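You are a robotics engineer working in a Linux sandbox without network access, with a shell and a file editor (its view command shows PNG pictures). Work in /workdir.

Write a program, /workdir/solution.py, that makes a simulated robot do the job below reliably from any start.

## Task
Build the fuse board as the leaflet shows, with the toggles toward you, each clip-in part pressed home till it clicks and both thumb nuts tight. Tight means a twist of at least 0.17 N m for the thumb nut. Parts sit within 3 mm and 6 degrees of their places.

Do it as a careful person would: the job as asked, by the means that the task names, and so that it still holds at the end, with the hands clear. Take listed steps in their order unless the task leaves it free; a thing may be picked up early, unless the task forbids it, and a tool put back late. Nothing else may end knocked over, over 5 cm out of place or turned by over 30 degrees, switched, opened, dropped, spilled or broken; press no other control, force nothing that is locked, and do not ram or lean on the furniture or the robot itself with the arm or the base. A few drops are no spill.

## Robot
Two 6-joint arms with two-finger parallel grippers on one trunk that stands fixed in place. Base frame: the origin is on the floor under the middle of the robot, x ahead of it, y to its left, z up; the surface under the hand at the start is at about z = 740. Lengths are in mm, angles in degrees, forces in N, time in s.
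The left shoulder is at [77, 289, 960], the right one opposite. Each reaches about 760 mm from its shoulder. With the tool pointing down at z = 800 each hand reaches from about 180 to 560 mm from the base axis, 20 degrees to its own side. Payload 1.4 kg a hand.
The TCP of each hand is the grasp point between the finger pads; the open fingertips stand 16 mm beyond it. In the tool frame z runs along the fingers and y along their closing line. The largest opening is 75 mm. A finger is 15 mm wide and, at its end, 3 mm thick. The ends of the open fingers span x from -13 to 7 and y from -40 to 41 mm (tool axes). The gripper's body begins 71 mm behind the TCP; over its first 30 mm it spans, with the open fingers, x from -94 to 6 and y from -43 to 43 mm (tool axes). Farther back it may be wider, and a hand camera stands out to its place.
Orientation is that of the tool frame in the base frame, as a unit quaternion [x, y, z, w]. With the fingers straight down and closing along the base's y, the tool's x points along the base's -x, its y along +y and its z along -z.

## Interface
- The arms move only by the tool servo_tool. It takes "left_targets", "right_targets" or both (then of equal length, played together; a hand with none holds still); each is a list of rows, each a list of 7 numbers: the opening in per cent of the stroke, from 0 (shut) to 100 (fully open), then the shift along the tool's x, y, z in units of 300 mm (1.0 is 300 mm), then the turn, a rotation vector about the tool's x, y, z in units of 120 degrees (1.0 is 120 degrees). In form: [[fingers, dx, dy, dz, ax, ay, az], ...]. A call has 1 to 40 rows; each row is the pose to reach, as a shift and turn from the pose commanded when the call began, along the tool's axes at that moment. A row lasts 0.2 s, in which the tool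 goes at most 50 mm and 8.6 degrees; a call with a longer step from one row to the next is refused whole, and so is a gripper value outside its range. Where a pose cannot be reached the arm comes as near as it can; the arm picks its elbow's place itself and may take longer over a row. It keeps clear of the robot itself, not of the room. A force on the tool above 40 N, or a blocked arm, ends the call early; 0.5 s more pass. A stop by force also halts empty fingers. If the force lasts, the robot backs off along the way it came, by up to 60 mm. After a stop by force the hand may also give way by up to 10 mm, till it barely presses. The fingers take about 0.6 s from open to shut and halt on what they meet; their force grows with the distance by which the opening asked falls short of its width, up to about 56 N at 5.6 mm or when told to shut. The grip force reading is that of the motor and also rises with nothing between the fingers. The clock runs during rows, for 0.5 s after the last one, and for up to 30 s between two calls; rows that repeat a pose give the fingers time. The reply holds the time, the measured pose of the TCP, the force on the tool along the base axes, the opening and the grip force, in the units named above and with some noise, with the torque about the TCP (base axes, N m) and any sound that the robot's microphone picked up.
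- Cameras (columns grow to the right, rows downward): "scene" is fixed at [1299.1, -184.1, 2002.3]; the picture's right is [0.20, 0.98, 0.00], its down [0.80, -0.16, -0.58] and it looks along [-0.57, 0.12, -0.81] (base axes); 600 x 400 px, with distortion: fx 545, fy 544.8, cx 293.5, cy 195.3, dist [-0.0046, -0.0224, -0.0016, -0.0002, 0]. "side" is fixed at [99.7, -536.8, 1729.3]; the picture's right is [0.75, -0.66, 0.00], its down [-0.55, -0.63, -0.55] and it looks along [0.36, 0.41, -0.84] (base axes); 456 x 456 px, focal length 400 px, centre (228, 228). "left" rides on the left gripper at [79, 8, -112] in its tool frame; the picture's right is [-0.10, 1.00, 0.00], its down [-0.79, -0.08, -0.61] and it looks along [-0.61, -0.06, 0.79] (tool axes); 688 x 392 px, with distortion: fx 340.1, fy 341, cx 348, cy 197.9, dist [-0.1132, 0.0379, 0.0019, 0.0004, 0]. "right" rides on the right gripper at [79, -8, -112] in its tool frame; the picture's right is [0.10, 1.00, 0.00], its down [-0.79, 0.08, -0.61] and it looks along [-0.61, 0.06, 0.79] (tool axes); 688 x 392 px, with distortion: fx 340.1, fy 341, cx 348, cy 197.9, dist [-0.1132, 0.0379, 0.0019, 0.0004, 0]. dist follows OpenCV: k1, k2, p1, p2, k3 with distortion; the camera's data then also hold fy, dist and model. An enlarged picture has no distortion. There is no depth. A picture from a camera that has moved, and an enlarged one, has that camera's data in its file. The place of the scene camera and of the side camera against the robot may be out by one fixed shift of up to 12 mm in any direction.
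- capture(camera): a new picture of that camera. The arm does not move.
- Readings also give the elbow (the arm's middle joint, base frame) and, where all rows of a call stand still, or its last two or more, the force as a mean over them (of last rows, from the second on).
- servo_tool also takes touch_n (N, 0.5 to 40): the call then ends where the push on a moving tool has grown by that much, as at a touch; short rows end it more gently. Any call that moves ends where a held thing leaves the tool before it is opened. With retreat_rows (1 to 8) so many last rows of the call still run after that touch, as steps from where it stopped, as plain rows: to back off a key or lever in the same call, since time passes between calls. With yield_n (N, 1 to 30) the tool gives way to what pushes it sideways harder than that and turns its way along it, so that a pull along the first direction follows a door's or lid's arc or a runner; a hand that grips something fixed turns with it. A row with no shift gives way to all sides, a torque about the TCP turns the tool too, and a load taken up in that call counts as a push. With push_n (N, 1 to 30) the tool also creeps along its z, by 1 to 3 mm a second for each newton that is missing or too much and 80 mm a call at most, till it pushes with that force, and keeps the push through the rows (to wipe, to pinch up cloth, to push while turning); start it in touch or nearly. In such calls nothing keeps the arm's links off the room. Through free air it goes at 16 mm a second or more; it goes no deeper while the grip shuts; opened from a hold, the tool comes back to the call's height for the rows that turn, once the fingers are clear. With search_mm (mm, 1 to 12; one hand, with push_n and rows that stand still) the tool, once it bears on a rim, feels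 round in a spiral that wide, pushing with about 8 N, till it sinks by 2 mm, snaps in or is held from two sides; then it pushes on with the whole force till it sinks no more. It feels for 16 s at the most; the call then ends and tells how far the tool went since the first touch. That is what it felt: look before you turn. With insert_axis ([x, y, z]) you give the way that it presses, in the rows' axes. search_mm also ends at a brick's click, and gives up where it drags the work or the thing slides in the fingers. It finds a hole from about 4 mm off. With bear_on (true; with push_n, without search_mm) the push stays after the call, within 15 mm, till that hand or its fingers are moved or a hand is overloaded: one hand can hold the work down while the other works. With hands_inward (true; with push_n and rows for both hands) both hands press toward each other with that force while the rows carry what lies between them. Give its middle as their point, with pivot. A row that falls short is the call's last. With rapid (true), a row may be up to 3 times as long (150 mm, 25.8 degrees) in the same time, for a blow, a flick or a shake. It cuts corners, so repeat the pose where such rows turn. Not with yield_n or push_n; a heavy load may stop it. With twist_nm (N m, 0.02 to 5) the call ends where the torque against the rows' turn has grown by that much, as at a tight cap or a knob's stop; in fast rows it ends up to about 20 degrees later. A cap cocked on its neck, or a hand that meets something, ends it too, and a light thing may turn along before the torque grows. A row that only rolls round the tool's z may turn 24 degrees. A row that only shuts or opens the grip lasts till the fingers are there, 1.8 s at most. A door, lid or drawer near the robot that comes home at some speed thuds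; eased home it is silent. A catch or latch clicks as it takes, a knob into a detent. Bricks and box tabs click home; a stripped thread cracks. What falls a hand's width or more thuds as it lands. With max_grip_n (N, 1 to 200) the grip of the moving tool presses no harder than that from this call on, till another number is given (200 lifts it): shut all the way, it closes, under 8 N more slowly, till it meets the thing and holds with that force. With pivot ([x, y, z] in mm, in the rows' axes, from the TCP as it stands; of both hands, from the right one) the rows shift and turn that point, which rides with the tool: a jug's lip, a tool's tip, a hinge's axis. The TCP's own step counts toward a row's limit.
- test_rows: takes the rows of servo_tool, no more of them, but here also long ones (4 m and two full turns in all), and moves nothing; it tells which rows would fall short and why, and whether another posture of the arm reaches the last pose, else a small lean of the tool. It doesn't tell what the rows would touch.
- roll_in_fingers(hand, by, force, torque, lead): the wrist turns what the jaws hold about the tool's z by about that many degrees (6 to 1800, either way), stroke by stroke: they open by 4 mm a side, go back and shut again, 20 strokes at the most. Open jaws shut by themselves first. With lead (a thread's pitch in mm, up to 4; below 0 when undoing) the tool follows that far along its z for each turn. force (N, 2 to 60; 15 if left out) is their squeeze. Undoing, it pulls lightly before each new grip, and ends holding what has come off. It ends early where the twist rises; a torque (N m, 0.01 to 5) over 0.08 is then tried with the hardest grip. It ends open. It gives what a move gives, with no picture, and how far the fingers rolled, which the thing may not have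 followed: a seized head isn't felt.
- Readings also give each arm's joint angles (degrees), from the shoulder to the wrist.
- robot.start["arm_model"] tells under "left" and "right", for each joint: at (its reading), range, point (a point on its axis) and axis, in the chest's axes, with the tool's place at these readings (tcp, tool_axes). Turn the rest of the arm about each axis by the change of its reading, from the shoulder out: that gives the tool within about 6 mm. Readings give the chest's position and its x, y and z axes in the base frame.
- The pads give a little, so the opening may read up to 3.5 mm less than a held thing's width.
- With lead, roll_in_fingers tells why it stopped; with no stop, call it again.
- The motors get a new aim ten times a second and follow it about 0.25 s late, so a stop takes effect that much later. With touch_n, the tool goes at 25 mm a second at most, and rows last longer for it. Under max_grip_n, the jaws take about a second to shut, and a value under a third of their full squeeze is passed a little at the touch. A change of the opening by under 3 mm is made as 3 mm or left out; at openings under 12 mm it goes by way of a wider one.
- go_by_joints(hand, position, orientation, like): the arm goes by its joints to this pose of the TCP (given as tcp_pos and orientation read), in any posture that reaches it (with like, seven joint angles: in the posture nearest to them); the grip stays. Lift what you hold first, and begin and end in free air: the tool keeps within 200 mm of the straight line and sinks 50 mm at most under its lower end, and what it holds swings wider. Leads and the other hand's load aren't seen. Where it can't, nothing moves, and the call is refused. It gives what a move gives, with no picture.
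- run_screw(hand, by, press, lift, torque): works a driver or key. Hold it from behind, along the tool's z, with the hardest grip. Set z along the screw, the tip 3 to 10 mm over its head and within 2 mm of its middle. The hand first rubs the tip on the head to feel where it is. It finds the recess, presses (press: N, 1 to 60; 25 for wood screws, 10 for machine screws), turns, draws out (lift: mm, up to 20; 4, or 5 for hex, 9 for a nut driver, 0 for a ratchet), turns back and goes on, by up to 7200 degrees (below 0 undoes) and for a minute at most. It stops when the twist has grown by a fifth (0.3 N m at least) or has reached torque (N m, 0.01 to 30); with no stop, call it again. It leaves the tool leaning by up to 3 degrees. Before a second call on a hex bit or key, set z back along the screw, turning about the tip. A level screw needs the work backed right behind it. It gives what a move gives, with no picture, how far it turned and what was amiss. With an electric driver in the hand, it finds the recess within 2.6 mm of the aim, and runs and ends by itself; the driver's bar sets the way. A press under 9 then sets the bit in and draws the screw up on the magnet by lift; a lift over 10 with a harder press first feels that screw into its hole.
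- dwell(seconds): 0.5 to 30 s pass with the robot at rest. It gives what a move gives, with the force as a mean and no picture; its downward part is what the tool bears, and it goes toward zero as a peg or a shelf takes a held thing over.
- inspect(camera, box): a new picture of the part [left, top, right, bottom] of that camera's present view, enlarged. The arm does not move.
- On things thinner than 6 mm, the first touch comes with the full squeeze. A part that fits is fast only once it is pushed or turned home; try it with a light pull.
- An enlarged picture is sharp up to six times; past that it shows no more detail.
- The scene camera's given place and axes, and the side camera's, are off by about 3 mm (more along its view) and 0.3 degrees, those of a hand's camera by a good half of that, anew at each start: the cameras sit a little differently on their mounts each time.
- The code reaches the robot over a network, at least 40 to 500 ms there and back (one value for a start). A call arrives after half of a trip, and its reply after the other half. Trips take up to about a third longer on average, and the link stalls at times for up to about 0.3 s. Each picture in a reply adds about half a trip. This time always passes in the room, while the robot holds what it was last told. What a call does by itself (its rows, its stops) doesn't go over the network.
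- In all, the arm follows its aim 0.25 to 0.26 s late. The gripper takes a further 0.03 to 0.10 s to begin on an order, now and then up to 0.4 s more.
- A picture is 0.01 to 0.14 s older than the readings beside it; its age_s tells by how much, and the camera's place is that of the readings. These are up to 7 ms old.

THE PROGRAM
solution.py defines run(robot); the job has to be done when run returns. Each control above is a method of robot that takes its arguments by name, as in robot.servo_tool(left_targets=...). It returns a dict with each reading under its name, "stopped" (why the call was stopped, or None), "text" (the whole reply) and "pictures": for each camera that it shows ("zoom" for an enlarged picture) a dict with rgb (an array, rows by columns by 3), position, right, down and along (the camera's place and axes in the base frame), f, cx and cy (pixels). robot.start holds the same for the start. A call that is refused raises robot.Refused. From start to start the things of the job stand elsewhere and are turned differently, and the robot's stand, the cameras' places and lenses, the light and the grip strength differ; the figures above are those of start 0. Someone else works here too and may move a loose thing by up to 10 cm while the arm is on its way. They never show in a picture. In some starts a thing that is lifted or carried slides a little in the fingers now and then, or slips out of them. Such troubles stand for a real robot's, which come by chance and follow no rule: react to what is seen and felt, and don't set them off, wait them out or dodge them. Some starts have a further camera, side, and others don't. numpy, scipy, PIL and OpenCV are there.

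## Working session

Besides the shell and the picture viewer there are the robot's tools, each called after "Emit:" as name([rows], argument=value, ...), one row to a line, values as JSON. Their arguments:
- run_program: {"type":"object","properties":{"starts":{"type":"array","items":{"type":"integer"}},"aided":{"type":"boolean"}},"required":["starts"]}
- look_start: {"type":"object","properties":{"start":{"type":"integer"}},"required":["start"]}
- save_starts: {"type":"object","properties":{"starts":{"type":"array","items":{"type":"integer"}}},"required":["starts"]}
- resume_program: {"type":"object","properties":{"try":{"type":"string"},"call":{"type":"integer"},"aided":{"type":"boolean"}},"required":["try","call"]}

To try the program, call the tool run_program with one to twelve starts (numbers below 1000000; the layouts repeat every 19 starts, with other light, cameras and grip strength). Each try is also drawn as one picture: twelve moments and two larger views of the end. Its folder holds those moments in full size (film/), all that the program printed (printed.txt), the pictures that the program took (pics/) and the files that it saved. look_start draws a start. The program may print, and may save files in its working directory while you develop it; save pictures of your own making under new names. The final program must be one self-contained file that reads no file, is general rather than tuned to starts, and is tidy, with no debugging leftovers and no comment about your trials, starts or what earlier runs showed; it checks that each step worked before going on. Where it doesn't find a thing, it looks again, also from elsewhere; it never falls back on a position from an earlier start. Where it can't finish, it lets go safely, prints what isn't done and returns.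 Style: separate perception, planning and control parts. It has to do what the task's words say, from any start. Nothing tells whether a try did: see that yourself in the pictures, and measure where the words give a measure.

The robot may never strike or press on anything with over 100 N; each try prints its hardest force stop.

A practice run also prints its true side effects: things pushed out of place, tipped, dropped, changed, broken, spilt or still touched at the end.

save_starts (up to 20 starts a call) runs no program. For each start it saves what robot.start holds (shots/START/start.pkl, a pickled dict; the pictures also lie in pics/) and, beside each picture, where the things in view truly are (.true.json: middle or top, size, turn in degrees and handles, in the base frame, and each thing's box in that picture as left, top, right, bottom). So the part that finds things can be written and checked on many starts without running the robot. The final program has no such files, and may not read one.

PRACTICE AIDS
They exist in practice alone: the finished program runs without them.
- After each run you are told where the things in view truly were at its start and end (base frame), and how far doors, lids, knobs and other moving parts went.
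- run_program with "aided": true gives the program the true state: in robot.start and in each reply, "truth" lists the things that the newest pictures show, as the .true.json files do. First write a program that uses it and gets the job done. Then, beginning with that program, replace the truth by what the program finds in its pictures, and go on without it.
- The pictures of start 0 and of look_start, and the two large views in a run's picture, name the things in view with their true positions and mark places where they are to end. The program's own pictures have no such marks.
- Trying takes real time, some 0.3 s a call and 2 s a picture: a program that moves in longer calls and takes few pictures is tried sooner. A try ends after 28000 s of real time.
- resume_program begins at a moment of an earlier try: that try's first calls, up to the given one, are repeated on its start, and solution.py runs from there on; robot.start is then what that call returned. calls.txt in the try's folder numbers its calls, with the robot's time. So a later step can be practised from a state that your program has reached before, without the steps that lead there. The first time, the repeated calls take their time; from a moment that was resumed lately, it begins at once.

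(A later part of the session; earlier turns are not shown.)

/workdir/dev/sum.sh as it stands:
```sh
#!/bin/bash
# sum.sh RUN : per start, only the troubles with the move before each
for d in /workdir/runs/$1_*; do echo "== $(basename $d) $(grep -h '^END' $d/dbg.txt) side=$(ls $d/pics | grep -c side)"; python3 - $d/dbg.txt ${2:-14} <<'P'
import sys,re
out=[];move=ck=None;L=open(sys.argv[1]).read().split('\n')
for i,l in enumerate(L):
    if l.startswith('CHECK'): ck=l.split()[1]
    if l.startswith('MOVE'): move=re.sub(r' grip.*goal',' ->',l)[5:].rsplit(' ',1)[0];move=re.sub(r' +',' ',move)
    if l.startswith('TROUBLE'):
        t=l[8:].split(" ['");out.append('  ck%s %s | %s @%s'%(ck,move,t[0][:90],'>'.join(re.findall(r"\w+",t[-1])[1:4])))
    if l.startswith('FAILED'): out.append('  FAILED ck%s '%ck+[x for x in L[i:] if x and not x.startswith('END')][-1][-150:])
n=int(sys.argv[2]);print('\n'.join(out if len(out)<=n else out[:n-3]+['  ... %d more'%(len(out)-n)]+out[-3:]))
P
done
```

Emit:
run_program(starts=[195,201,202,203,207,208,104,148], aided=true)

```text
start 195: the program ran to its end; ended at 2992 s after 1433 calls; force stops 0; side effects: none; picture: runs/060_start195/film.png
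truly, at the start (base frame, mm): fuse board hood middle [652.0, 335.0, 772.0], turned -97.0 degrees; red toggle main switch middle [543.0, -540.0, 758.0], turned -48.0 degrees; blue toggle safety switch middle [589.0, -262.0, 758.0], turned -120.0 degrees; green toggle breaker middle [364.0, -321.0, 776.0], turned -58.0 degrees; orange toggle breaker middle [459.0, -235.0, 776.0], turned -81.0 degrees; black toggle breaker middle [487.0, -407.0, 776.0], turned -73.0 degrees; black toggle breaker middle [634.0, -366.0, 776.0], turned -71.0 degrees; purple toggle breaker middle [472.0, -322.0, 776.0], turned -79.0 degrees; yellow toggle breaker middle [601.0, -442.0, 776.0], turned -108.0 degrees; end stop middle [632.0, -1.0, 745.0], turned 153.0 degrees; end stop middle [637.0, -82.0, 745.0], turned 44.0 degrees; blue terminal bar middle [290.0, -112.0, 747.0], turned -49.0 degrees; green terminal bar middle [286.0, -208.0, 747.0], turned -26.0 degrees; cable grommet middle [266.0, 355.0, 752.0], turned -30.0 degrees; cable grommet middle [508.0, 186.0, 752.0], turned -79.0 degrees; cable grommet middle [351.0, 163.0, 752.0], turned -94.0 degrees
truly, at the end (base frame, mm): fuse board hood middle [484.0, 0.0, 789.0], turned 90.0 degrees; red toggle main switch middle [485.0, 72.0, 796.0], turned -90.0 degrees; blue toggle safety switch middle [485.0, 36.0, 796.0], turned -90.0 degrees; green toggle breaker middle [485.0, 9.0, 796.0], turned -90.0 degrees; orange toggle breaker middle [485.0, -9.0, 796.0], turned -90.0 degrees; black toggle breaker middle [485.0, -27.0, 796.0], turned -90.0 degrees; black toggle breaker middle [485.0, -45.0, 796.0], turned -90.0 degrees; purple toggle breaker middle [485.0, -63.0, 796.0], turned -90.0 degrees; yellow toggle breaker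 middle [485.0, -81.0, 796.0], turned -90.0 degrees; end stop middle [485.0, 96.0, 777.0], turned -89.0 degrees; end stop middle [485.0, -95.0, 777.0], turned -90.0 degrees; cable grommet middle [553.0, -60.0, 770.0], turned -131.0 degrees; cable grommet middle [553.0, 60.0, 770.0], turned -64.0 degrees; cable grommet middle [553.0, 0.0, 770.0], turned -103.0 degrees; thumb nut middle [421.0, 112.0, 815.0], turned 92.0 degrees; thumb nut middle [549.0, -112.0, 815.0], turned 39.0 degrees
The fuse board is built.

start 201: the program ran to its end; ended at 3416 s after 1442 calls; force stops 0; side effects: none; picture: runs/060_start201/film.png
truly, at the start (base frame, mm): fuse board hood middle [618.0, 338.0, 772.0], turned -91.0 degrees; red toggle main switch middle [635.0, -339.0, 758.0], turned 139.0 degrees; blue toggle safety switch middle [338.0, -226.0, 758.0], turned 59.0 degrees; green toggle breaker middle [498.0, -398.0, 776.0], turned -86.0 degrees; orange toggle breaker middle [508.0, -258.0, 776.0], turned -105.0 degrees; black toggle breaker middle [486.0, -452.0, 776.0], turned -97.0 degrees; black toggle breaker middle [629.0, -452.0, 776.0], turned -98.0 degrees; purple toggle breaker middle [400.0, -335.0, 776.0], turned -96.0 degrees; yellow toggle breaker middle [689.0, -498.0, 776.0], turned -93.0 degrees; end stop middle [626.0, -233.0, 745.0], turned 93.0 degrees; end stop middle [656.0, -12.0, 745.0], turned 19.0 degrees; blue terminal bar middle [292.0, -418.0, 747.0], turned -150.0 degrees; green terminal bar middle [486.0, -533.0, 747.0], turned -156.0 degrees; cable grommet middle [238.0, 245.0, 752.0], turned 8.0 degrees; cable grommet middle [312.0, -10.0, 752.0], turned 144.0 degrees; cable grommet middle [308.0, 170.0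, 752.0], turned 62.0 degrees
truly, at the end (base frame, mm): fuse board hood middle [485.0, -50.0, 789.0], turned -90.0 degrees; red toggle main switch middle [485.0, 22.0, 796.0], turned -90.0 degrees; blue toggle safety switch middle [485.0, -14.0, 796.0], turned -90.0 degrees; green toggle breaker middle [485.0, -41.0, 796.0], turned -90.0 degrees; orange toggle breaker middle [485.0, -59.0, 796.0], turned -90.0 degrees; black toggle breaker middle [485.0, -77.0, 796.0], turned -90.0 degrees; black toggle breaker middle [485.0, -95.0, 796.0], turned -90.0 degrees; purple toggle breaker middle [485.0, -113.0, 796.0], turned -90.0 degrees; yellow toggle breaker middle [485.0, -131.0, 796.0], turned -90.0 degrees; end stop middle [485.0, -145.0, 777.0], turned -91.0 degrees; end stop middle [485.0, 46.0, 777.0], turned 90.0 degrees; blue terminal bar middle [413.0, -4.0, 769.0], turned -90.0 degrees; green terminal bar middle [413.0, -100.0, 769.0], turned 90.0 degrees; cable grommet middle [553.0, -110.0, 770.0], turned -37.0 degrees; cable grommet middle [553.0, 10.0, 770.0], turned 152.0 degrees; cable grommet middle [553.0, -50.0, 770.0], turned 28.0 degrees
The fuse board is built.

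start 202: the program ran to its end; ended at 3293 s after 1423 calls; force stops 0; side effects: none; picture: runs/060_start202/film.png
truly, at the start (base frame, mm): fuse board hood middle [765.0, 291.0, 772.0], turned -65.0 degrees; red toggle main switch middle [554.0, -283.0, 776.0], turned -109.0 degrees; blue toggle safety switch middle [535.0, -632.0, 758.0], turned 86.0 degrees; green toggle breaker middle [469.0, -467.0, 776.0], turned -85.0 degrees; orange toggle breaker middle [409.0, -330.0, 776.0], turned -121.0 degrees; black toggle breaker middle [576.0, -407.0, 776.0], turned -125.0 degrees; black toggle breaker middle [591.0, -492.0, 776.0], turned -108.0 degrees; purple toggle breaker middle [466.0, -394.0, 776.0], turned -105.0 degrees; yellow toggle breaker middle [595.0, -559.0, 776.0], turned -89.0 degrees; end stop middle [645.0, -131.0, 745.0], turned 170.0 degrees; end stop middle [247.0, -154.0, 745.0], turned -111.0 degrees; blue terminal bar middle [340.0, -127.0, 747.0], turned -97.0 degrees; green terminal bar middle [332.0, -489.0, 747.0], turned 166.0 degrees; cable grommet middle [627.0, -23.0, 752.0], turned -83.0 degrees; cable grommet middle [453.0, 191.0, 752.0], turned -90.0 degrees; cable grommet middle [290.0, 138.0, 752.0], turned 14.0 degrees
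truly, at the end (base frame, mm): fuse board hood middle [485.0, -101.0, 789.0], turned -90.0 degrees; red toggle main switch middle [485.0, -28.0, 796.0], turned -89.0 degrees; blue toggle safety switch middle [485.0, -64.0, 796.0], turned -90.0 degrees; green toggle breaker middle [485.0, -91.0, 796.0], turned -90.0 degrees; orange toggle breaker middle [485.0, -109.0, 796.0], turned -90.0 degrees; black toggle breaker middle [485.0, -145.0, 796.0], turned -90.0 degrees; black toggle breaker middle [485.0, -127.0, 796.0], turned -90.0 degrees; purple toggle breaker middle [485.0, -163.0, 796.0], turned -90.0 degrees; yellow toggle breaker middle [485.0, -181.0, 796.0], turned -90.0 degrees; end stop middle [485.0, -4.0, 777.0], turned 91.0 degrees; end stop middle [485.0, -196.0, 777.0], turned -90.0 degrees; blue terminal bar middle [413.0, -54.0, 769.0], turned 90.0 degrees; green terminal bar middle [413.0, -150.0, 769.0], turned 90.0 degrees; cable grommet middle [553.0, -160.0, 770.0], turned -156.0 degrees; cable grommet middle [553.0, -100.0, 770.0], turned -76.0 degrees; cable grommet middle [553.0, -40.0, 770.0], turned -17.0 degrees
The fuse board is built.

start 203: the program ran to its end; ended at 3407 s after 1518 calls; force stops 0; side effects: none; picture: runs/060_start203/film.png
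truly, at the start (base frame, mm): fuse board hood middle [723.0, 357.0, 772.0], turned -144.0 degrees; red toggle main switch middle [247.0, -330.0, 758.0], turned -171.0 degrees; blue toggle safety switch middle [330.0, -496.0, 758.0], turned 110.0 degrees; green toggle breaker middle [355.0, -341.0, 776.0], turned -99.0 degrees; orange toggle breaker middle [507.0, -171.0, 776.0], turned -87.0 degrees; black toggle breaker middle [497.0, -338.0, 776.0], turned -86.0 degrees; black toggle breaker middle [508.0, -405.0, 776.0], turned -89.0 degrees; purple toggle breaker middle [572.0, -239.0, 776.0], turned -59.0 degrees; yellow toggle breaker middle [616.0, -408.0, 776.0], turned -74.0 degrees; end stop middle [286.0, 37.0, 745.0], turned 9.0 degrees; end stop middle [636.0, -127.0, 745.0], turned -85.0 degrees; blue terminal bar middle [395.0, -234.0, 747.0], turned 23.0 degrees; green terminal bar middle [355.0, -43.0, 747.0], turned -84.0 degrees; cable grommet middle [434.0, 214.0, 752.0], turned -42.0 degrees; cable grommet middle [312.0, 100.0, 752.0], turned -20.0 degrees; cable grommet middle [205.0, 278.0, 752.0], turned -178.0 degrees
truly, at the end (base frame, mm): fuse board hood middle [486.0, 1.0, 789.0], turned 90.0 degrees; red toggle main switch middle [485.0, 72.0, 796.0], turned -90.0 degrees; blue toggle safety switch middle [485.0, 36.0, 796.0], turned -90.0 degrees; green toggle breaker middle [485.0, 9.0, 796.0], turned -90.0 degrees; orange toggle breaker middle [485.0, -9.0, 796.0], turned -90.0 degrees; black toggle breaker middle [485.0, -27.0, 796.0], turned -90.0 degrees; black toggle breaker middle [485.0, -45.0, 796.0], turned -90.0 degrees; purple toggle breaker middle [485.0, -63.0, 796.0], turned -90.0 degrees; yellow toggle breaker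 middle [485.0, -81.0, 796.0], turned -90.0 degrees; end stop middle [485.0, 96.0, 777.0], turned 90.0 degrees; end stop middle [485.0, -95.0, 777.0], turned -90.0 degrees; green terminal bar middle [413.0, -50.0, 769.0], turned 90.0 degrees; cable grommet middle [553.0, 60.0, 770.0], turned -66.0 degrees; cable grommet middle [553.0, 0.0, 770.0], turned 14.0 degrees; cable grommet middle [553.0, -60.0, 770.0], turned 27.0 degrees; thumb nut middle [549.0, -112.0, 815.0], turned -40.0 degrees
The fuse board is built.

start 207: the program ran to its end; ended at 3141 s after 1320 calls; force stops 0; side effects: none; picture: runs/060_start207/film.png
truly, at the start (base frame, mm): fuse board hood middle [713.0, 415.0, 772.0], turned -47.0 degrees; red toggle main switch middle [754.0, -282.0, 758.0], turned -89.0 degrees; blue toggle safety switch middle [324.0, -321.0, 758.0], turned -89.0 degrees; green toggle breaker middle [572.0, -287.0, 776.0], turned -113.0 degrees; orange toggle breaker middle [497.0, -132.0, 776.0], turned -77.0 degrees; black toggle breaker middle [454.0, -345.0, 776.0], turned -82.0 degrees; black toggle breaker middle [559.0, -360.0, 776.0], turned -90.0 degrees; purple toggle breaker middle [425.0, -234.0, 776.0], turned -70.0 degrees; yellow toggle breaker middle [596.0, -435.0, 776.0], turned -96.0 degrees; end stop middle [315.0, -96.0, 745.0], turned 178.0 degrees; end stop middle [583.0, -151.0, 745.0], turned -93.0 degrees; blue terminal bar middle [484.0, -455.0, 747.0], turned -52.0 degrees; green terminal bar middle [550.0, -212.0, 747.0], turned 13.0 degrees; cable grommet middle [645.0, -17.0, 752.0], turned -96.0 degrees; cable grommet middle [578.0, 216.0, 752.0], turned -96.0 degrees; cable grommet middle [462.0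, 450.0, 752.0], turned 40.0 degrees
truly, at the end (base frame, mm): fuse board hood middle [485.0, 50.0, 789.0], turned -90.0 degrees; red toggle main switch middle [485.0, 122.0, 796.0], turned -90.0 degrees; blue toggle safety switch middle [485.0, 86.0, 796.0], turned -90.0 degrees; green toggle breaker middle [485.0, 59.0, 796.0], turned -90.0 degrees; orange toggle breaker middle [485.0, 41.0, 796.0], turned -90.0 degrees; black toggle breaker middle [485.0, 5.0, 796.0], turned -90.0 degrees; black toggle breaker middle [485.0, 23.0, 796.0], turned -90.0 degrees; purple toggle breaker middle [485.0, -13.0, 796.0], turned -90.0 degrees; yellow toggle breaker middle [485.0, -31.0, 796.0], turned -90.0 degrees; end stop middle [485.0, -46.0, 777.0], turned -91.0 degrees; end stop middle [485.0, 146.0, 777.0], turned -90.0 degrees; green terminal bar middle [413.0, 0.0, 769.0], turned 90.0 degrees; cable grommet middle [553.0, -10.0, 770.0], turned -99.0 degrees; cable grommet middle [553.0, 50.0, 770.0], turned -39.0 degrees; cable grommet middle [553.0, 110.0, 770.0], turned 45.0 degrees; thumb nut middle [549.0, -62.0, 815.0], turned 94.0 degrees
The fuse board is built.

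start 208: the program ran to its end; ended at 2827 s after 1274 calls; force stops 0; side effects: none; picture: runs/060_start208/film.png
truly, at the start (base frame, mm): fuse board hood middle [640.0, 456.0, 772.0], turned 105.0 degrees; red toggle main switch middle [655.0, 54.0, 758.0], turned 58.0 degrees; blue toggle safety switch middle [265.0, -332.0, 758.0], turned -72.0 degrees; green toggle breaker middle [568.0, -239.0, 776.0], turned -84.0 degrees; orange toggle breaker middle [568.0, -98.0, 776.0], turned -53.0 degrees; black toggle breaker middle [453.0, -325.0, 776.0], turned -116.0 degrees; black toggle breaker middle [679.0, -250.0, 776.0], turned -61.0 degrees; purple toggle breaker middle [485.0, -177.0, 776.0], turned -86.0 degrees; yellow toggle breaker middle [653.0, -331.0, 776.0], turned -92.0 degrees; end stop middle [374.0, -81.0, 745.0], turned -97.0 degrees; end stop middle [329.0, 74.0, 745.0], turned 57.0 degrees; blue terminal bar middle [664.0, -133.0, 747.0], turned 168.0 degrees; green terminal bar middle [245.0, -51.0, 747.0], turned -75.0 degrees; cable grommet middle [393.0, 437.0, 752.0], turned -113.0 degrees; cable grommet middle [400.0, 368.0, 752.0], turned 174.0 degrees; cable grommet middle [303.0, 204.0, 752.0], turned -11.0 degrees
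truly, at the end (base frame, mm): fuse board hood middle [484.0, 100.0, 789.0], turned 90.0 degrees; red toggle main switch middle [485.0, 172.0, 796.0], turned -90.0 degrees; blue toggle safety switch middle [485.0, 136.0, 796.0], turned -91.0 degrees; green toggle breaker middle [485.0, 109.0, 796.0], turned -91.0 degrees; orange toggle breaker middle [485.0, 91.0, 796.0], turned -91.0 degrees; black toggle breaker middle [485.0, 55.0, 796.0], turned -90.0 degrees; black toggle breaker middle [485.0, 73.0, 795.0], turned -90.0 degrees; purple toggle breaker middle [485.0, 37.0, 796.0], turned -90.0 degrees; yellow toggle breaker middle [485.0, 19.0, 796.0], turned -90.0 degrees; end stop middle [485.0, 196.0, 777.0], turned 90.0 degrees; end stop middle [485.0, 5.0, 777.0], turned -90.0 degrees; blue terminal bar middle [413.0, 146.0, 769.0], turned 90.0 degrees; green terminal bar middle [413.0, 50.0, 769.0], turned 91.0 degrees; cable grommet middle [553.0, 100.0, 770.0], turned -2.0 degrees; cable grommet middle [553.0, 40.0, 770.0], turned 132.0 degrees; cable grommet middle [553.0, 160.0, 770.0], turned -3.0 degrees
The fuse board is built.

start 104: the program ran to its end; ended at 3627 s after 1762 calls; force stops 1, the hardest at 40 N; side effects: none; picture: runs/060_start104/film.png
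truly, at the start (base frame, mm): fuse board hood middle [767.0, 414.0, 772.0], turned 86.0 degrees; red toggle main switch middle [797.0, -389.0, 758.0], turned -46.0 degrees; blue toggle safety switch middle [422.0, -166.0, 758.0], turned 156.0 degrees; green toggle breaker middle [495.0, -315.0, 776.0], turned -88.0 degrees; orange toggle breaker middle [546.0, -200.0, 776.0], turned -114.0 degrees; black toggle breaker middle [533.0, -385.0, 776.0], turned -80.0 degrees; black toggle breaker middle [668.0, -276.0, 776.0], turned -77.0 degrees; purple toggle breaker middle [501.0, -279.0, 776.0], turned -89.0 degrees; yellow toggle breaker middle [662.0, -404.0, 776.0], turned -96.0 degrees; end stop middle [684.0, -206.0, 745.0], turned 171.0 degrees; end stop middle [290.0, -91.0, 745.0], turned -156.0 degrees; blue terminal bar middle [323.0, 44.0, 747.0], turned 68.0 degrees; green terminal bar middle [400.0, -332.0, 747.0], turned -60.0 degrees; cable grommet middle [317.0, 353.0, 752.0], turned 129.0 degrees; cable grommet middle [254.0, 242.0, 752.0], turned 130.0 degrees; cable grommet middle [680.0, 75.0, 752.0], turned 49.0 degrees
truly, at the end (base frame, mm): fuse board hood middle [534.0, 50.0, 789.0], turned 90.0 degrees; red toggle main switch middle [535.0, 122.0, 796.0], turned -90.0 degrees; blue toggle safety switch middle [535.0, 86.0, 796.0], turned -90.0 degrees; green toggle breaker middle [535.0, 59.0, 796.0], turned -90.0 degrees; orange toggle breaker middle [535.0, 41.0, 796.0], turned -90.0 degrees; black toggle breaker middle [535.0, 23.0, 796.0], turned -90.0 degrees; black toggle breaker middle [535.0, 5.0, 796.0], turned -90.0 degrees; purple toggle breaker middle [535.0, -13.0, 796.0], turned -90.0 degrees; yellow toggle breaker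 middle [535.0, -31.0, 796.0], turned -90.0 degrees; end stop middle [535.0, -46.0, 777.0], turned -90.0 degrees; end stop middle [535.0, 146.0, 777.0], turned 90.0 degrees; blue terminal bar middle [463.0, 96.0, 769.0], turned 90.0 degrees; green terminal bar middle [463.0, 0.0, 769.0], turned 90.0 degrees; cable grommet middle [603.0, 50.0, 770.0], turned 20.0 degrees; cable grommet middle [603.0, -10.0, 770.0], turned 74.0 degrees; cable grommet middle [603.0, 110.0, 770.0], turned 42.0 degrees
Stopped: the thumb nut cannot be turned with this grip.
Not fitted: thumb nut, clear cover.

start 148: the program ran to its end; ended at 3232 s after 1543 calls; force stops 3, the hardest at 40 N; side effects: none; picture: runs/060_start148/film.png
truly, at the start (base frame, mm): fuse board hood middle [693.0, 321.0, 772.0], turned -71.0 degrees; red toggle main switch middle [438.0, -563.0, 758.0], turned -69.0 degrees; blue toggle safety switch middle [295.0, -403.0, 758.0], turned -110.0 degrees; green toggle breaker middle [574.0, -342.0, 776.0], turned -106.0 degrees; orange toggle breaker middle [549.0, -284.0, 776.0], turned -85.0 degrees; black toggle breaker middle [446.0, -441.0, 776.0], turned -105.0 degrees; black toggle breaker middle [681.0, -368.0, 776.0], turned -100.0 degrees; purple toggle breaker middle [447.0, -319.0, 776.0], turned -81.0 degrees; yellow toggle breaker middle [590.0, -488.0, 776.0], turned -85.0 degrees; end stop middle [357.0, -223.0, 745.0], turned -28.0 degrees; end stop middle [262.0, -300.0, 745.0], turned -68.0 degrees; blue terminal bar middle [330.0, -146.0, 747.0], turned -159.0 degrees; green terminal bar middle [785.0, -429.0, 747.0], turned 15.0 degrees; cable grommet middle [625.0, 59.0, 752.0], turned 144.0 degrees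; cable grommet middle [241.0, 291.0, 752.0], turned -160.0 degrees; cable grommet middle [224.0, 431.0, 752.0], turned -155.0 degrees
truly, at the end (base frame, mm): fuse board hood middle [484.0, -50.0, 789.0], turned -90.0 degrees; red toggle main switch middle [485.0, 22.0, 796.0], turned -90.0 degrees; blue toggle safety switch middle [485.0, -14.0, 796.0], turned -90.0 degrees; green toggle breaker middle [485.0, -41.0, 796.0], turned -90.0 degrees; orange toggle breaker middle [485.0, -59.0, 796.0], turned -90.0 degrees; black toggle breaker middle [485.0, -77.0, 796.0], turned -90.0 degrees; black toggle breaker middle [485.0, -95.0, 796.0], turned -90.0 degrees; purple toggle breaker middle [485.0, -113.0, 796.0], turned -90.0 degrees; yellow toggle breaker middle [485.0, -131.0, 796.0], turned -90.0 degrees; end stop middle [485.0, -146.0, 777.0], turned -90.0 degrees; end stop middle [485.0, 46.0, 777.0], turned 91.0 degrees; blue terminal bar middle [413.0, -4.0, 769.0], turned -90.0 degrees; green terminal bar middle [413.0, -100.0, 769.0], turned 90.0 degrees; cable grommet middle [553.0, 10.0, 770.0], turned 83.0 degrees; cable grommet middle [553.0, -110.0, 770.0], turned -122.0 degrees; thumb nut middle [549.0, -162.0, 815.0], turned 55.0 degrees
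The fuse board is built.
```

```bash
cd /workdir; cp -r src /tmp/src_ctx12b; dev/sum.sh 060 12 | cut -c1-175
```

```text
== 060_start104 END rss 583 cpu 458 side=2
  ckNone grommet left drag 32.1 at [697. 111.] -> [661.7 257.3 740. ] | stopped in row 5 (left hand): the force on the tool passed its limit at 40 N (the readings @attempt>car
  ck355 grommet left seat 6.3 at [317. 353.] -> [602.2 50.2 757. ] | the grommet did not click @attempt>carry_out>clip_in
  ck387 grommet right seat 7.4 at [253. 242.] -> [602.2 -9.8 757.1] | the grommet is not where it was @attempt>carry_out>take
  ck415 grommet left seat 7.5 at [322. 283.] -> [602.2 -9.8 757.1] | the grommet did not click @attempt>carry_out>clip_in
  ck568 red main switch right drag 34.5 at [ 796. -390.] -> [ 723.9 -326.1 757.8] | the red main switch did not follow the fingers @attempt>carry_out>drag
  ck873 black breaker right set down 7.7 at [ 667. -276.] -> [ 373.5 -443.7 740. ] | the black breaker lies otherwise than was thought @attempt>carry_out>take
  ck1017 end stop right seat 8.2 at [ 682. -206.] -> [534.2 -44.7 758.6] | the end stop does not sit in the fingers as it should @attempt>carry_out>clip_in
  ck1077 hood left drag 26.9 at [767. 414.] -> [707.9 346.3 739.9] | stopped in row 4 (left hand): the arm was blocked (hand on something outside); the command @attempt>carry_
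  ck1395 thumb nut left seat 11.4 at [445. 587.] -> [598.1 -61.7 807.1] | the thumb nut cannot be turned with this grip @attempt>carry_out>start_nut
  ... 20 more
  ck1691 thumb nut left seat 74.1 at [520. 531.] -> [598.1 -61.7 807.1] | the thumb nut cannot be turned with this grip @attempt>carry_out>start_nut
  ck1712 thumb nut left seat 75.8 at [525. 533.] -> [598.1 -61.7 807.1] | the thumb nut cannot be turned with this grip @attempt>carry_out>start_nut
  ck1727 thumb nut left seat 79.7 at [520. 529.] -> [598.1 -61.7 807.1] | the thumb nut cannot be turned with this grip @attempt>carry_out>start_nut
== 060_start148 END rss 505 cpu 318 side=2
  ck90 blue terminal bar left hand over 7.4 at [ 329. -147.] -> [343. 3.7 929. ] | the blue terminal bar is not where it was @attempt>carry_out>take
  ck109 blue terminal bar right hand over 6.7 at [288. -95.] -> [347.9 -4.4 932.1] | the fingers did not close on the blue terminal bar as they should @attempt>carry_out>hand_
  ck177 green terminal bar right drag 37.0 at [ 783. -431.] -> [ 750.6 -424.3 747. ] | the green terminal bar did not follow the fingers @attempt>carry_out>drag
  ck208 green terminal bar right drag 39.7 at [ 786. -430.] -> [ 768.3 -444.2 747. ] | the green terminal bar did not follow the fingers @attempt>carry_out>drag
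  ck237 green terminal bar right drag 39.1 at [ 778. -414.] -> [ 752.5 -429.6 740. ] | the green terminal bar did not follow the fingers @attempt>carry_out>drag
  ck1026 hood left seat 4.7 at [692. 319.] -> [484.2 -51.3 756.9] | the left hand does not get to the part @attempt>carry_out>take
  ck1045 hood left set down 6.9 at [698. 321.] -> [611.9 328.7 740. ] | stopped in row 19 (left hand): the force on the tool passed its limit at 40 N (the reading @attempt>car
  ck1049 hood left set down 7.4 at [698. 321.] -> [611.9 328.7 740. ] | stopped in row 8 (left hand): the force on the tool passed its limit at 40 N (the readings @attempt>car
  ck1049 hood left set down 7.4 at [698. 321.] -> [611.9 328.7 740. ] | stopped in row 9 (left hand): the force on the tool passed its limit at 40 N (the readings @withdraw>mo
  ck1060 hood left seat 8.0 at [702. 323.] -> [484.2 -51.3 756.9] | the hood lies otherwise than was thought @attempt>carry_out>take
== 060_start195 END rss 458 cpu 219 side=2
  ck373 end stop left seat 1.2 at [347. 253.] -> [484.7 95.4 758.6] | the end stop did not click @attempt>carry_out>clip_in
  ck873 end stop right set down 11.7 at [637. -82.] -> [ 301. -363.6 744.9] | the end stop is not where it was @attempt>carry_out>set_down
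== 060_start201 END rss 485 cpu 217 side=2
  ck334 grommet right seat 5.2 at [238. 246.] -> [ 552.3 -110.6 756.8] | the grommet did not click @attempt>carry_out>clip_in
== 060_start202 END rss 497 cpu 244 side=2
  ck214 grommet right seat 5.0 at [290. 138.] -> [552.3 -40.7 757. ] | the grommet is not where it was @attempt>carry_out>take
== 060_start203 END rss 483 cpu 327 side=2
  ck84 blue terminal bar right hand over 7.1 at [ 394. -234.] -> [336.1 -9. 933.1] | the blue terminal bar has slipped from the fingers @attempt>carry_out>hand_over
  ck740 purple breaker right seat 4.7 at [ 573. -238.] -> [484.9 -62.5 758.5] | the right hand does not get to the part @attempt>carry_out>take
  ck851 yellow breaker right seat 2.7 at [ 427. -493.] -> [484.9 -80.5 758.5] | the yellow breaker cannot be held still over its seat @attempt>carry_out>clip_in
  ck891 yellow breaker right seat 5.1 at [503. -81.] -> [484.9 -80.5 758.5] | the yellow breaker cannot be held still over its seat @attempt>carry_out>clip_in
  ck1053 hood left seat 3.4 at [721. 358.] -> [484.5 0.5 757. ] | stopped in row 8 (left hand): the arm was blocked; the commanded pose is now the measured  @attempt>carry_out
== 060_start207 END rss 494 cpu 196 side=2
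  ck162 green terminal bar left seat 0.9 at [339. 4.] -> [411.6 0.7 757.1] | the green terminal bar did not click @attempt>carry_out>clip_in
== 060_start208 END rss 418 cpu 221 side=2
  ck280 end stop left seat 5.8 at [ 379. -210.] -> [484.6 194.8 758.4] | the end stop lies otherwise than was thought @attempt>carry_out>take
  ck310 end stop left seat 5.7 at [ 392. -260.] -> [484.6 194.8 758.4] | the end stop does not sit in the fingers as it should @attempt>carry_out>take
  ck780 end stop right seat 6.0 at [ 310. -351.] -> [484.8 4.8 758.5] | the end stop did not click @attempt>carry_out>clip_in
```

```bash
cd /workdir; ls; wc -l src/*
```

```text
__pycache__
dev
pics
runs
shots
solution.py
src
start0
   235 src/10_geometry.py
   329 src/20_models.py
   217 src/30_vision.py
    92 src/40_calibration.py
   255 src/50_survey.py
   162 src/55_fallen.py
   521 src/60_planning.py
   241 src/70_control.py
    44 src/75_eyes.py
   283 src/80_job.py
   286 src/90_hands.py
   191 src/95_run.py
  2856 total
```

```bash
cd /workdir; cat src/95_run*
```

```text
# ======================================================================================
# The job: what to do next, and what to do when something goes wrong
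# ======================================================================================

class Planner:
    """Chooses the next move for the scene as it is."""

    def __init__(self, scene):
        self.scene = scene

    def takings(self, part, obstacles):
        arms = self.scene.arms
        options = ([Options.held(arm) for arm in arms if arm.held is part]
                   or [Options.at(arm, part.kind, grips_of(part.kind), part.frame, obstacles) for arm in arms])
        return [option for option in options if len(option.frames)]

    def drag(self, part, obstacles, daring=False):
        return cheapest(plan_drag(part.kind, part.frame, arm, obstacles, daring) for arm in self.scene.arms)

    def turning(self, part):
        return cheapest(plan_turning(arm, part.frame, self.scene.obstacles(part)) for arm in self.scene.arms)

    def aside(self, part, keep_free=()):
        obstacles = self.scene.obstacles(part)
        return plan_aside(part.kind, self.takings(part, obstacles), self.scene.area, obstacles, keep_free)

    def unblock(self, part, way):
        """A move that clears away one of the fewest neighbours that keep some way from being used on a part."""
        scene = self.scene
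        blockers = sorted((other for other in scene.loose() if other is not part), key=lambda other: -norm(other.middle - part.middle))
        if not way(part, scene.obstacles(part, *blockers)):
            return None, None
        blockers = [other for other in blockers if norm(other.middle - part.middle) < 300 + part.kind.shape.radius]
        for other in list(blockers):
            if way(part, scene.obstacles(part, *(rest for rest in blockers if rest is not other))):
                blockers.remove(other)
        return next(((move, other) for other in blockers if (move := self.aside(other, [way_to(part)]))), (None, None))

    def free(self, part):
        """A move toward having a part in the open, and the part that it is for."""
        steps = (lambda: (self.aside(part), part), lambda: self.unblock(part, self.takings),
                 lambda: (self.drag(part, self.scene.obstacles(part)), part), lambda: self.unblock(part, self.drag),
                 lambda: (self.drag(part, self.scene.obstacles(part), True), part))
        return next((plan for step in steps[:1 if self.scene.holder else None] if (plan := step())[0]), (None, None))

    def toward_seat(self, kind, seat):
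        """A move toward filling a seat, and the part that it is for."""
        scene, plans = self.scene, []
        parts = [scene.holder.held] if scene.holder else scene.loose(kind)
        for part in (part for part in parts if part.kind is kind and not (scene.holder and scene.holder.mishaps > 1)):
            obstacles = scene.obstacles(part)
            takings = self.takings(part, obstacles)
            plans.append((plan_move(kind, takings, scene.arms, scene.board @ seat, scene.area, obstacles)
                          or plan_righting(kind, takings, scene.area, obstacles), part))
        return (min((plan for plan in plans if plan[0]), key=lambda plan: plan[0].cost, default=None)
                or next((plan for part in parts if (plan := self.free(part))[0]), (None, None)))

    def shut_in(self, part):
        """Whether a part lies behind the board, where no hand will get at it once the parts before it are in."""
        x, y, _ = apply(inverse(self.scene.board), part.middle)
        last = max(index for index, (kind, _) in enumerate(ASSEMBLY) if kind is part.kind)
        built = [(kind.hull, self.scene.board @ seat) for kind, seat in ASSEMBLY[:last]]
        return abs(x) < 200 and y > 100 and all(option.grips.costs.min() > 8
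                                                 for option in self.takings(part, self.scene.obstacles(*self.scene.loose()) + built))


class Job:
    def __init__(self, scene):
        self.scene, self.planner, self.hands = scene, Planner(scene), Handler(scene)

    def carry_out(self, move, part):
        if move.action == 'drag':
            return self.hands.drag(part, move)
        if move.action == 'screw down':
            return self.hands.screw_down(part, move)
        if not move.arm.held:
            self.hands.take(part, move)
        if move.action == 'set down':
            return self.hands.set_down(move.arm, move.goal)
        if move.action == 'hand over':
            return self.hands.hand_over(move.arm, move.goal, move.second_grip)
        fit = {HOOD: self.hands.lay_on, NUT: self.hands.start_nut}.get(part.kind, self.hands.clip_in)
        return fit(move.arm, inverse(self.scene.board) @ move.goal)

    def attempt(self, move, part):
        """Carry out a move; if it fails, remember where, so that the next plan differs."""
        if move is None:
            raise Stuck('no way to move a part was found')
        try:
            self.carry_out(move, part)
        except Trouble:
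            move.arm.failures.append((move.goal if move.arm.held else move.start) @ move.grip.tools)
            move.arm.mishaps += 1
            raise

    def recover(self, trouble):
        """Get the hands clear, and look again for whatever is in doubt."""
        scene = self.scene
        for arm in scene.arms:
            if not arm.aim_known:
                arm.anchor()
            if not arm.held:
                self.hands.withdraw(arm)
        if isinstance(trouble, Stuck) and scene.holder:
            scene.search(self.hands.lower_and_let_go(scene.holder))
        elif isinstance(trouble, Stuck):
            scene.take_stock()
        elif isinstance(trouble, Lost):
            scene.search(trouble.part)

    def pursue(self, done, step, patience):
        """Take steps till a goal is reached, getting over so many troubles at most."""
        trouble = None
        for arm in self.scene.arms:
            arm.failures = []
        for _ in range(3 * patience):
            try:
                if trouble:
                    self.recover(trouble)
                trouble = None
                if done():
                    return
                step()
            except Trouble as new:
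                trouble, patience = new, patience - (6 if isinstance(new, Stuck) else 1)
                if patience < 0:
                    break
        raise trouble or Trouble('it took too many moves')

    def fetch_early(self):
        """Bring out the parts that the rail's row would shut in."""
        scene = self.scene
        for part in scene.loose():
            try:
                self.pursue(lambda: not scene.holder and (part not in scene.parts or not self.planner.shut_in(part)),
                            lambda: self.attempt(*self.planner.free(scene.holder.held if scene.holder else part)), 4)
            except Stuck:
                pass
            except Trouble as trouble:
                with contextlib.suppress(Trouble):
                    self.recover(trouble)

    def occupant(self, seat):
        return next((part for part in self.scene.parts if part.seated and norm((part.frame - self.scene.board @ seat)[:3, 3]) < 1), None)

    def filled(self, seat):
        part = self.occupant(seat)
        return part and part.fast

    def install(self, kind, seat):
        def step():
            nut = self.occupant(seat)
            self.attempt(*((self.planner.turning(nut), nut) if nut else self.planner.toward_seat(kind, seat)))

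        self.pursue(lambda: self.filled(seat), step, 24)

    def work(self):
        scene = self.scene
        self.pursue(lambda: scene.calibrated, scene.calibrate, 2)
        self.pursue(lambda: scene.parts, scene.take_stock, 2)
        self.fetch_early()
        for kind, seat in ASSEMBLY:
            self.install(kind, seat)

    def leave(self):
        """Put down whatever is held, and take both hands away from the work."""
        scene = self.scene
        with contextlib.suppress(Trouble):
            self.pursue(lambda: not scene.holder, lambda: self.attempt(self.planner.aside(scene.holder.held), scene.holder.held), 4)
        for arm in scene.arms:
            for _ in range(3):
                with contextlib.suppress(Trouble):
                    arm.anchor()
                    if arm.held:
                        self.hands.lower_and_let_go(arm)
                    self.hands.withdraw(arm)
                    scene.park(arm)
                    break


def run(robot):
    job = Job(Scene(robot))
    try:
        job.work()
    except (Trouble, robot.Refused) as trouble:
        print(f'Stopped: {trouble}.')
    job.leave()
    undone = [kind.name for kind, seat in ASSEMBLY if not job.filled(seat)]
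    print('Not fitted: ' + ', '.join(undone) + '.' if undone else 'The fuse board is built.')
```

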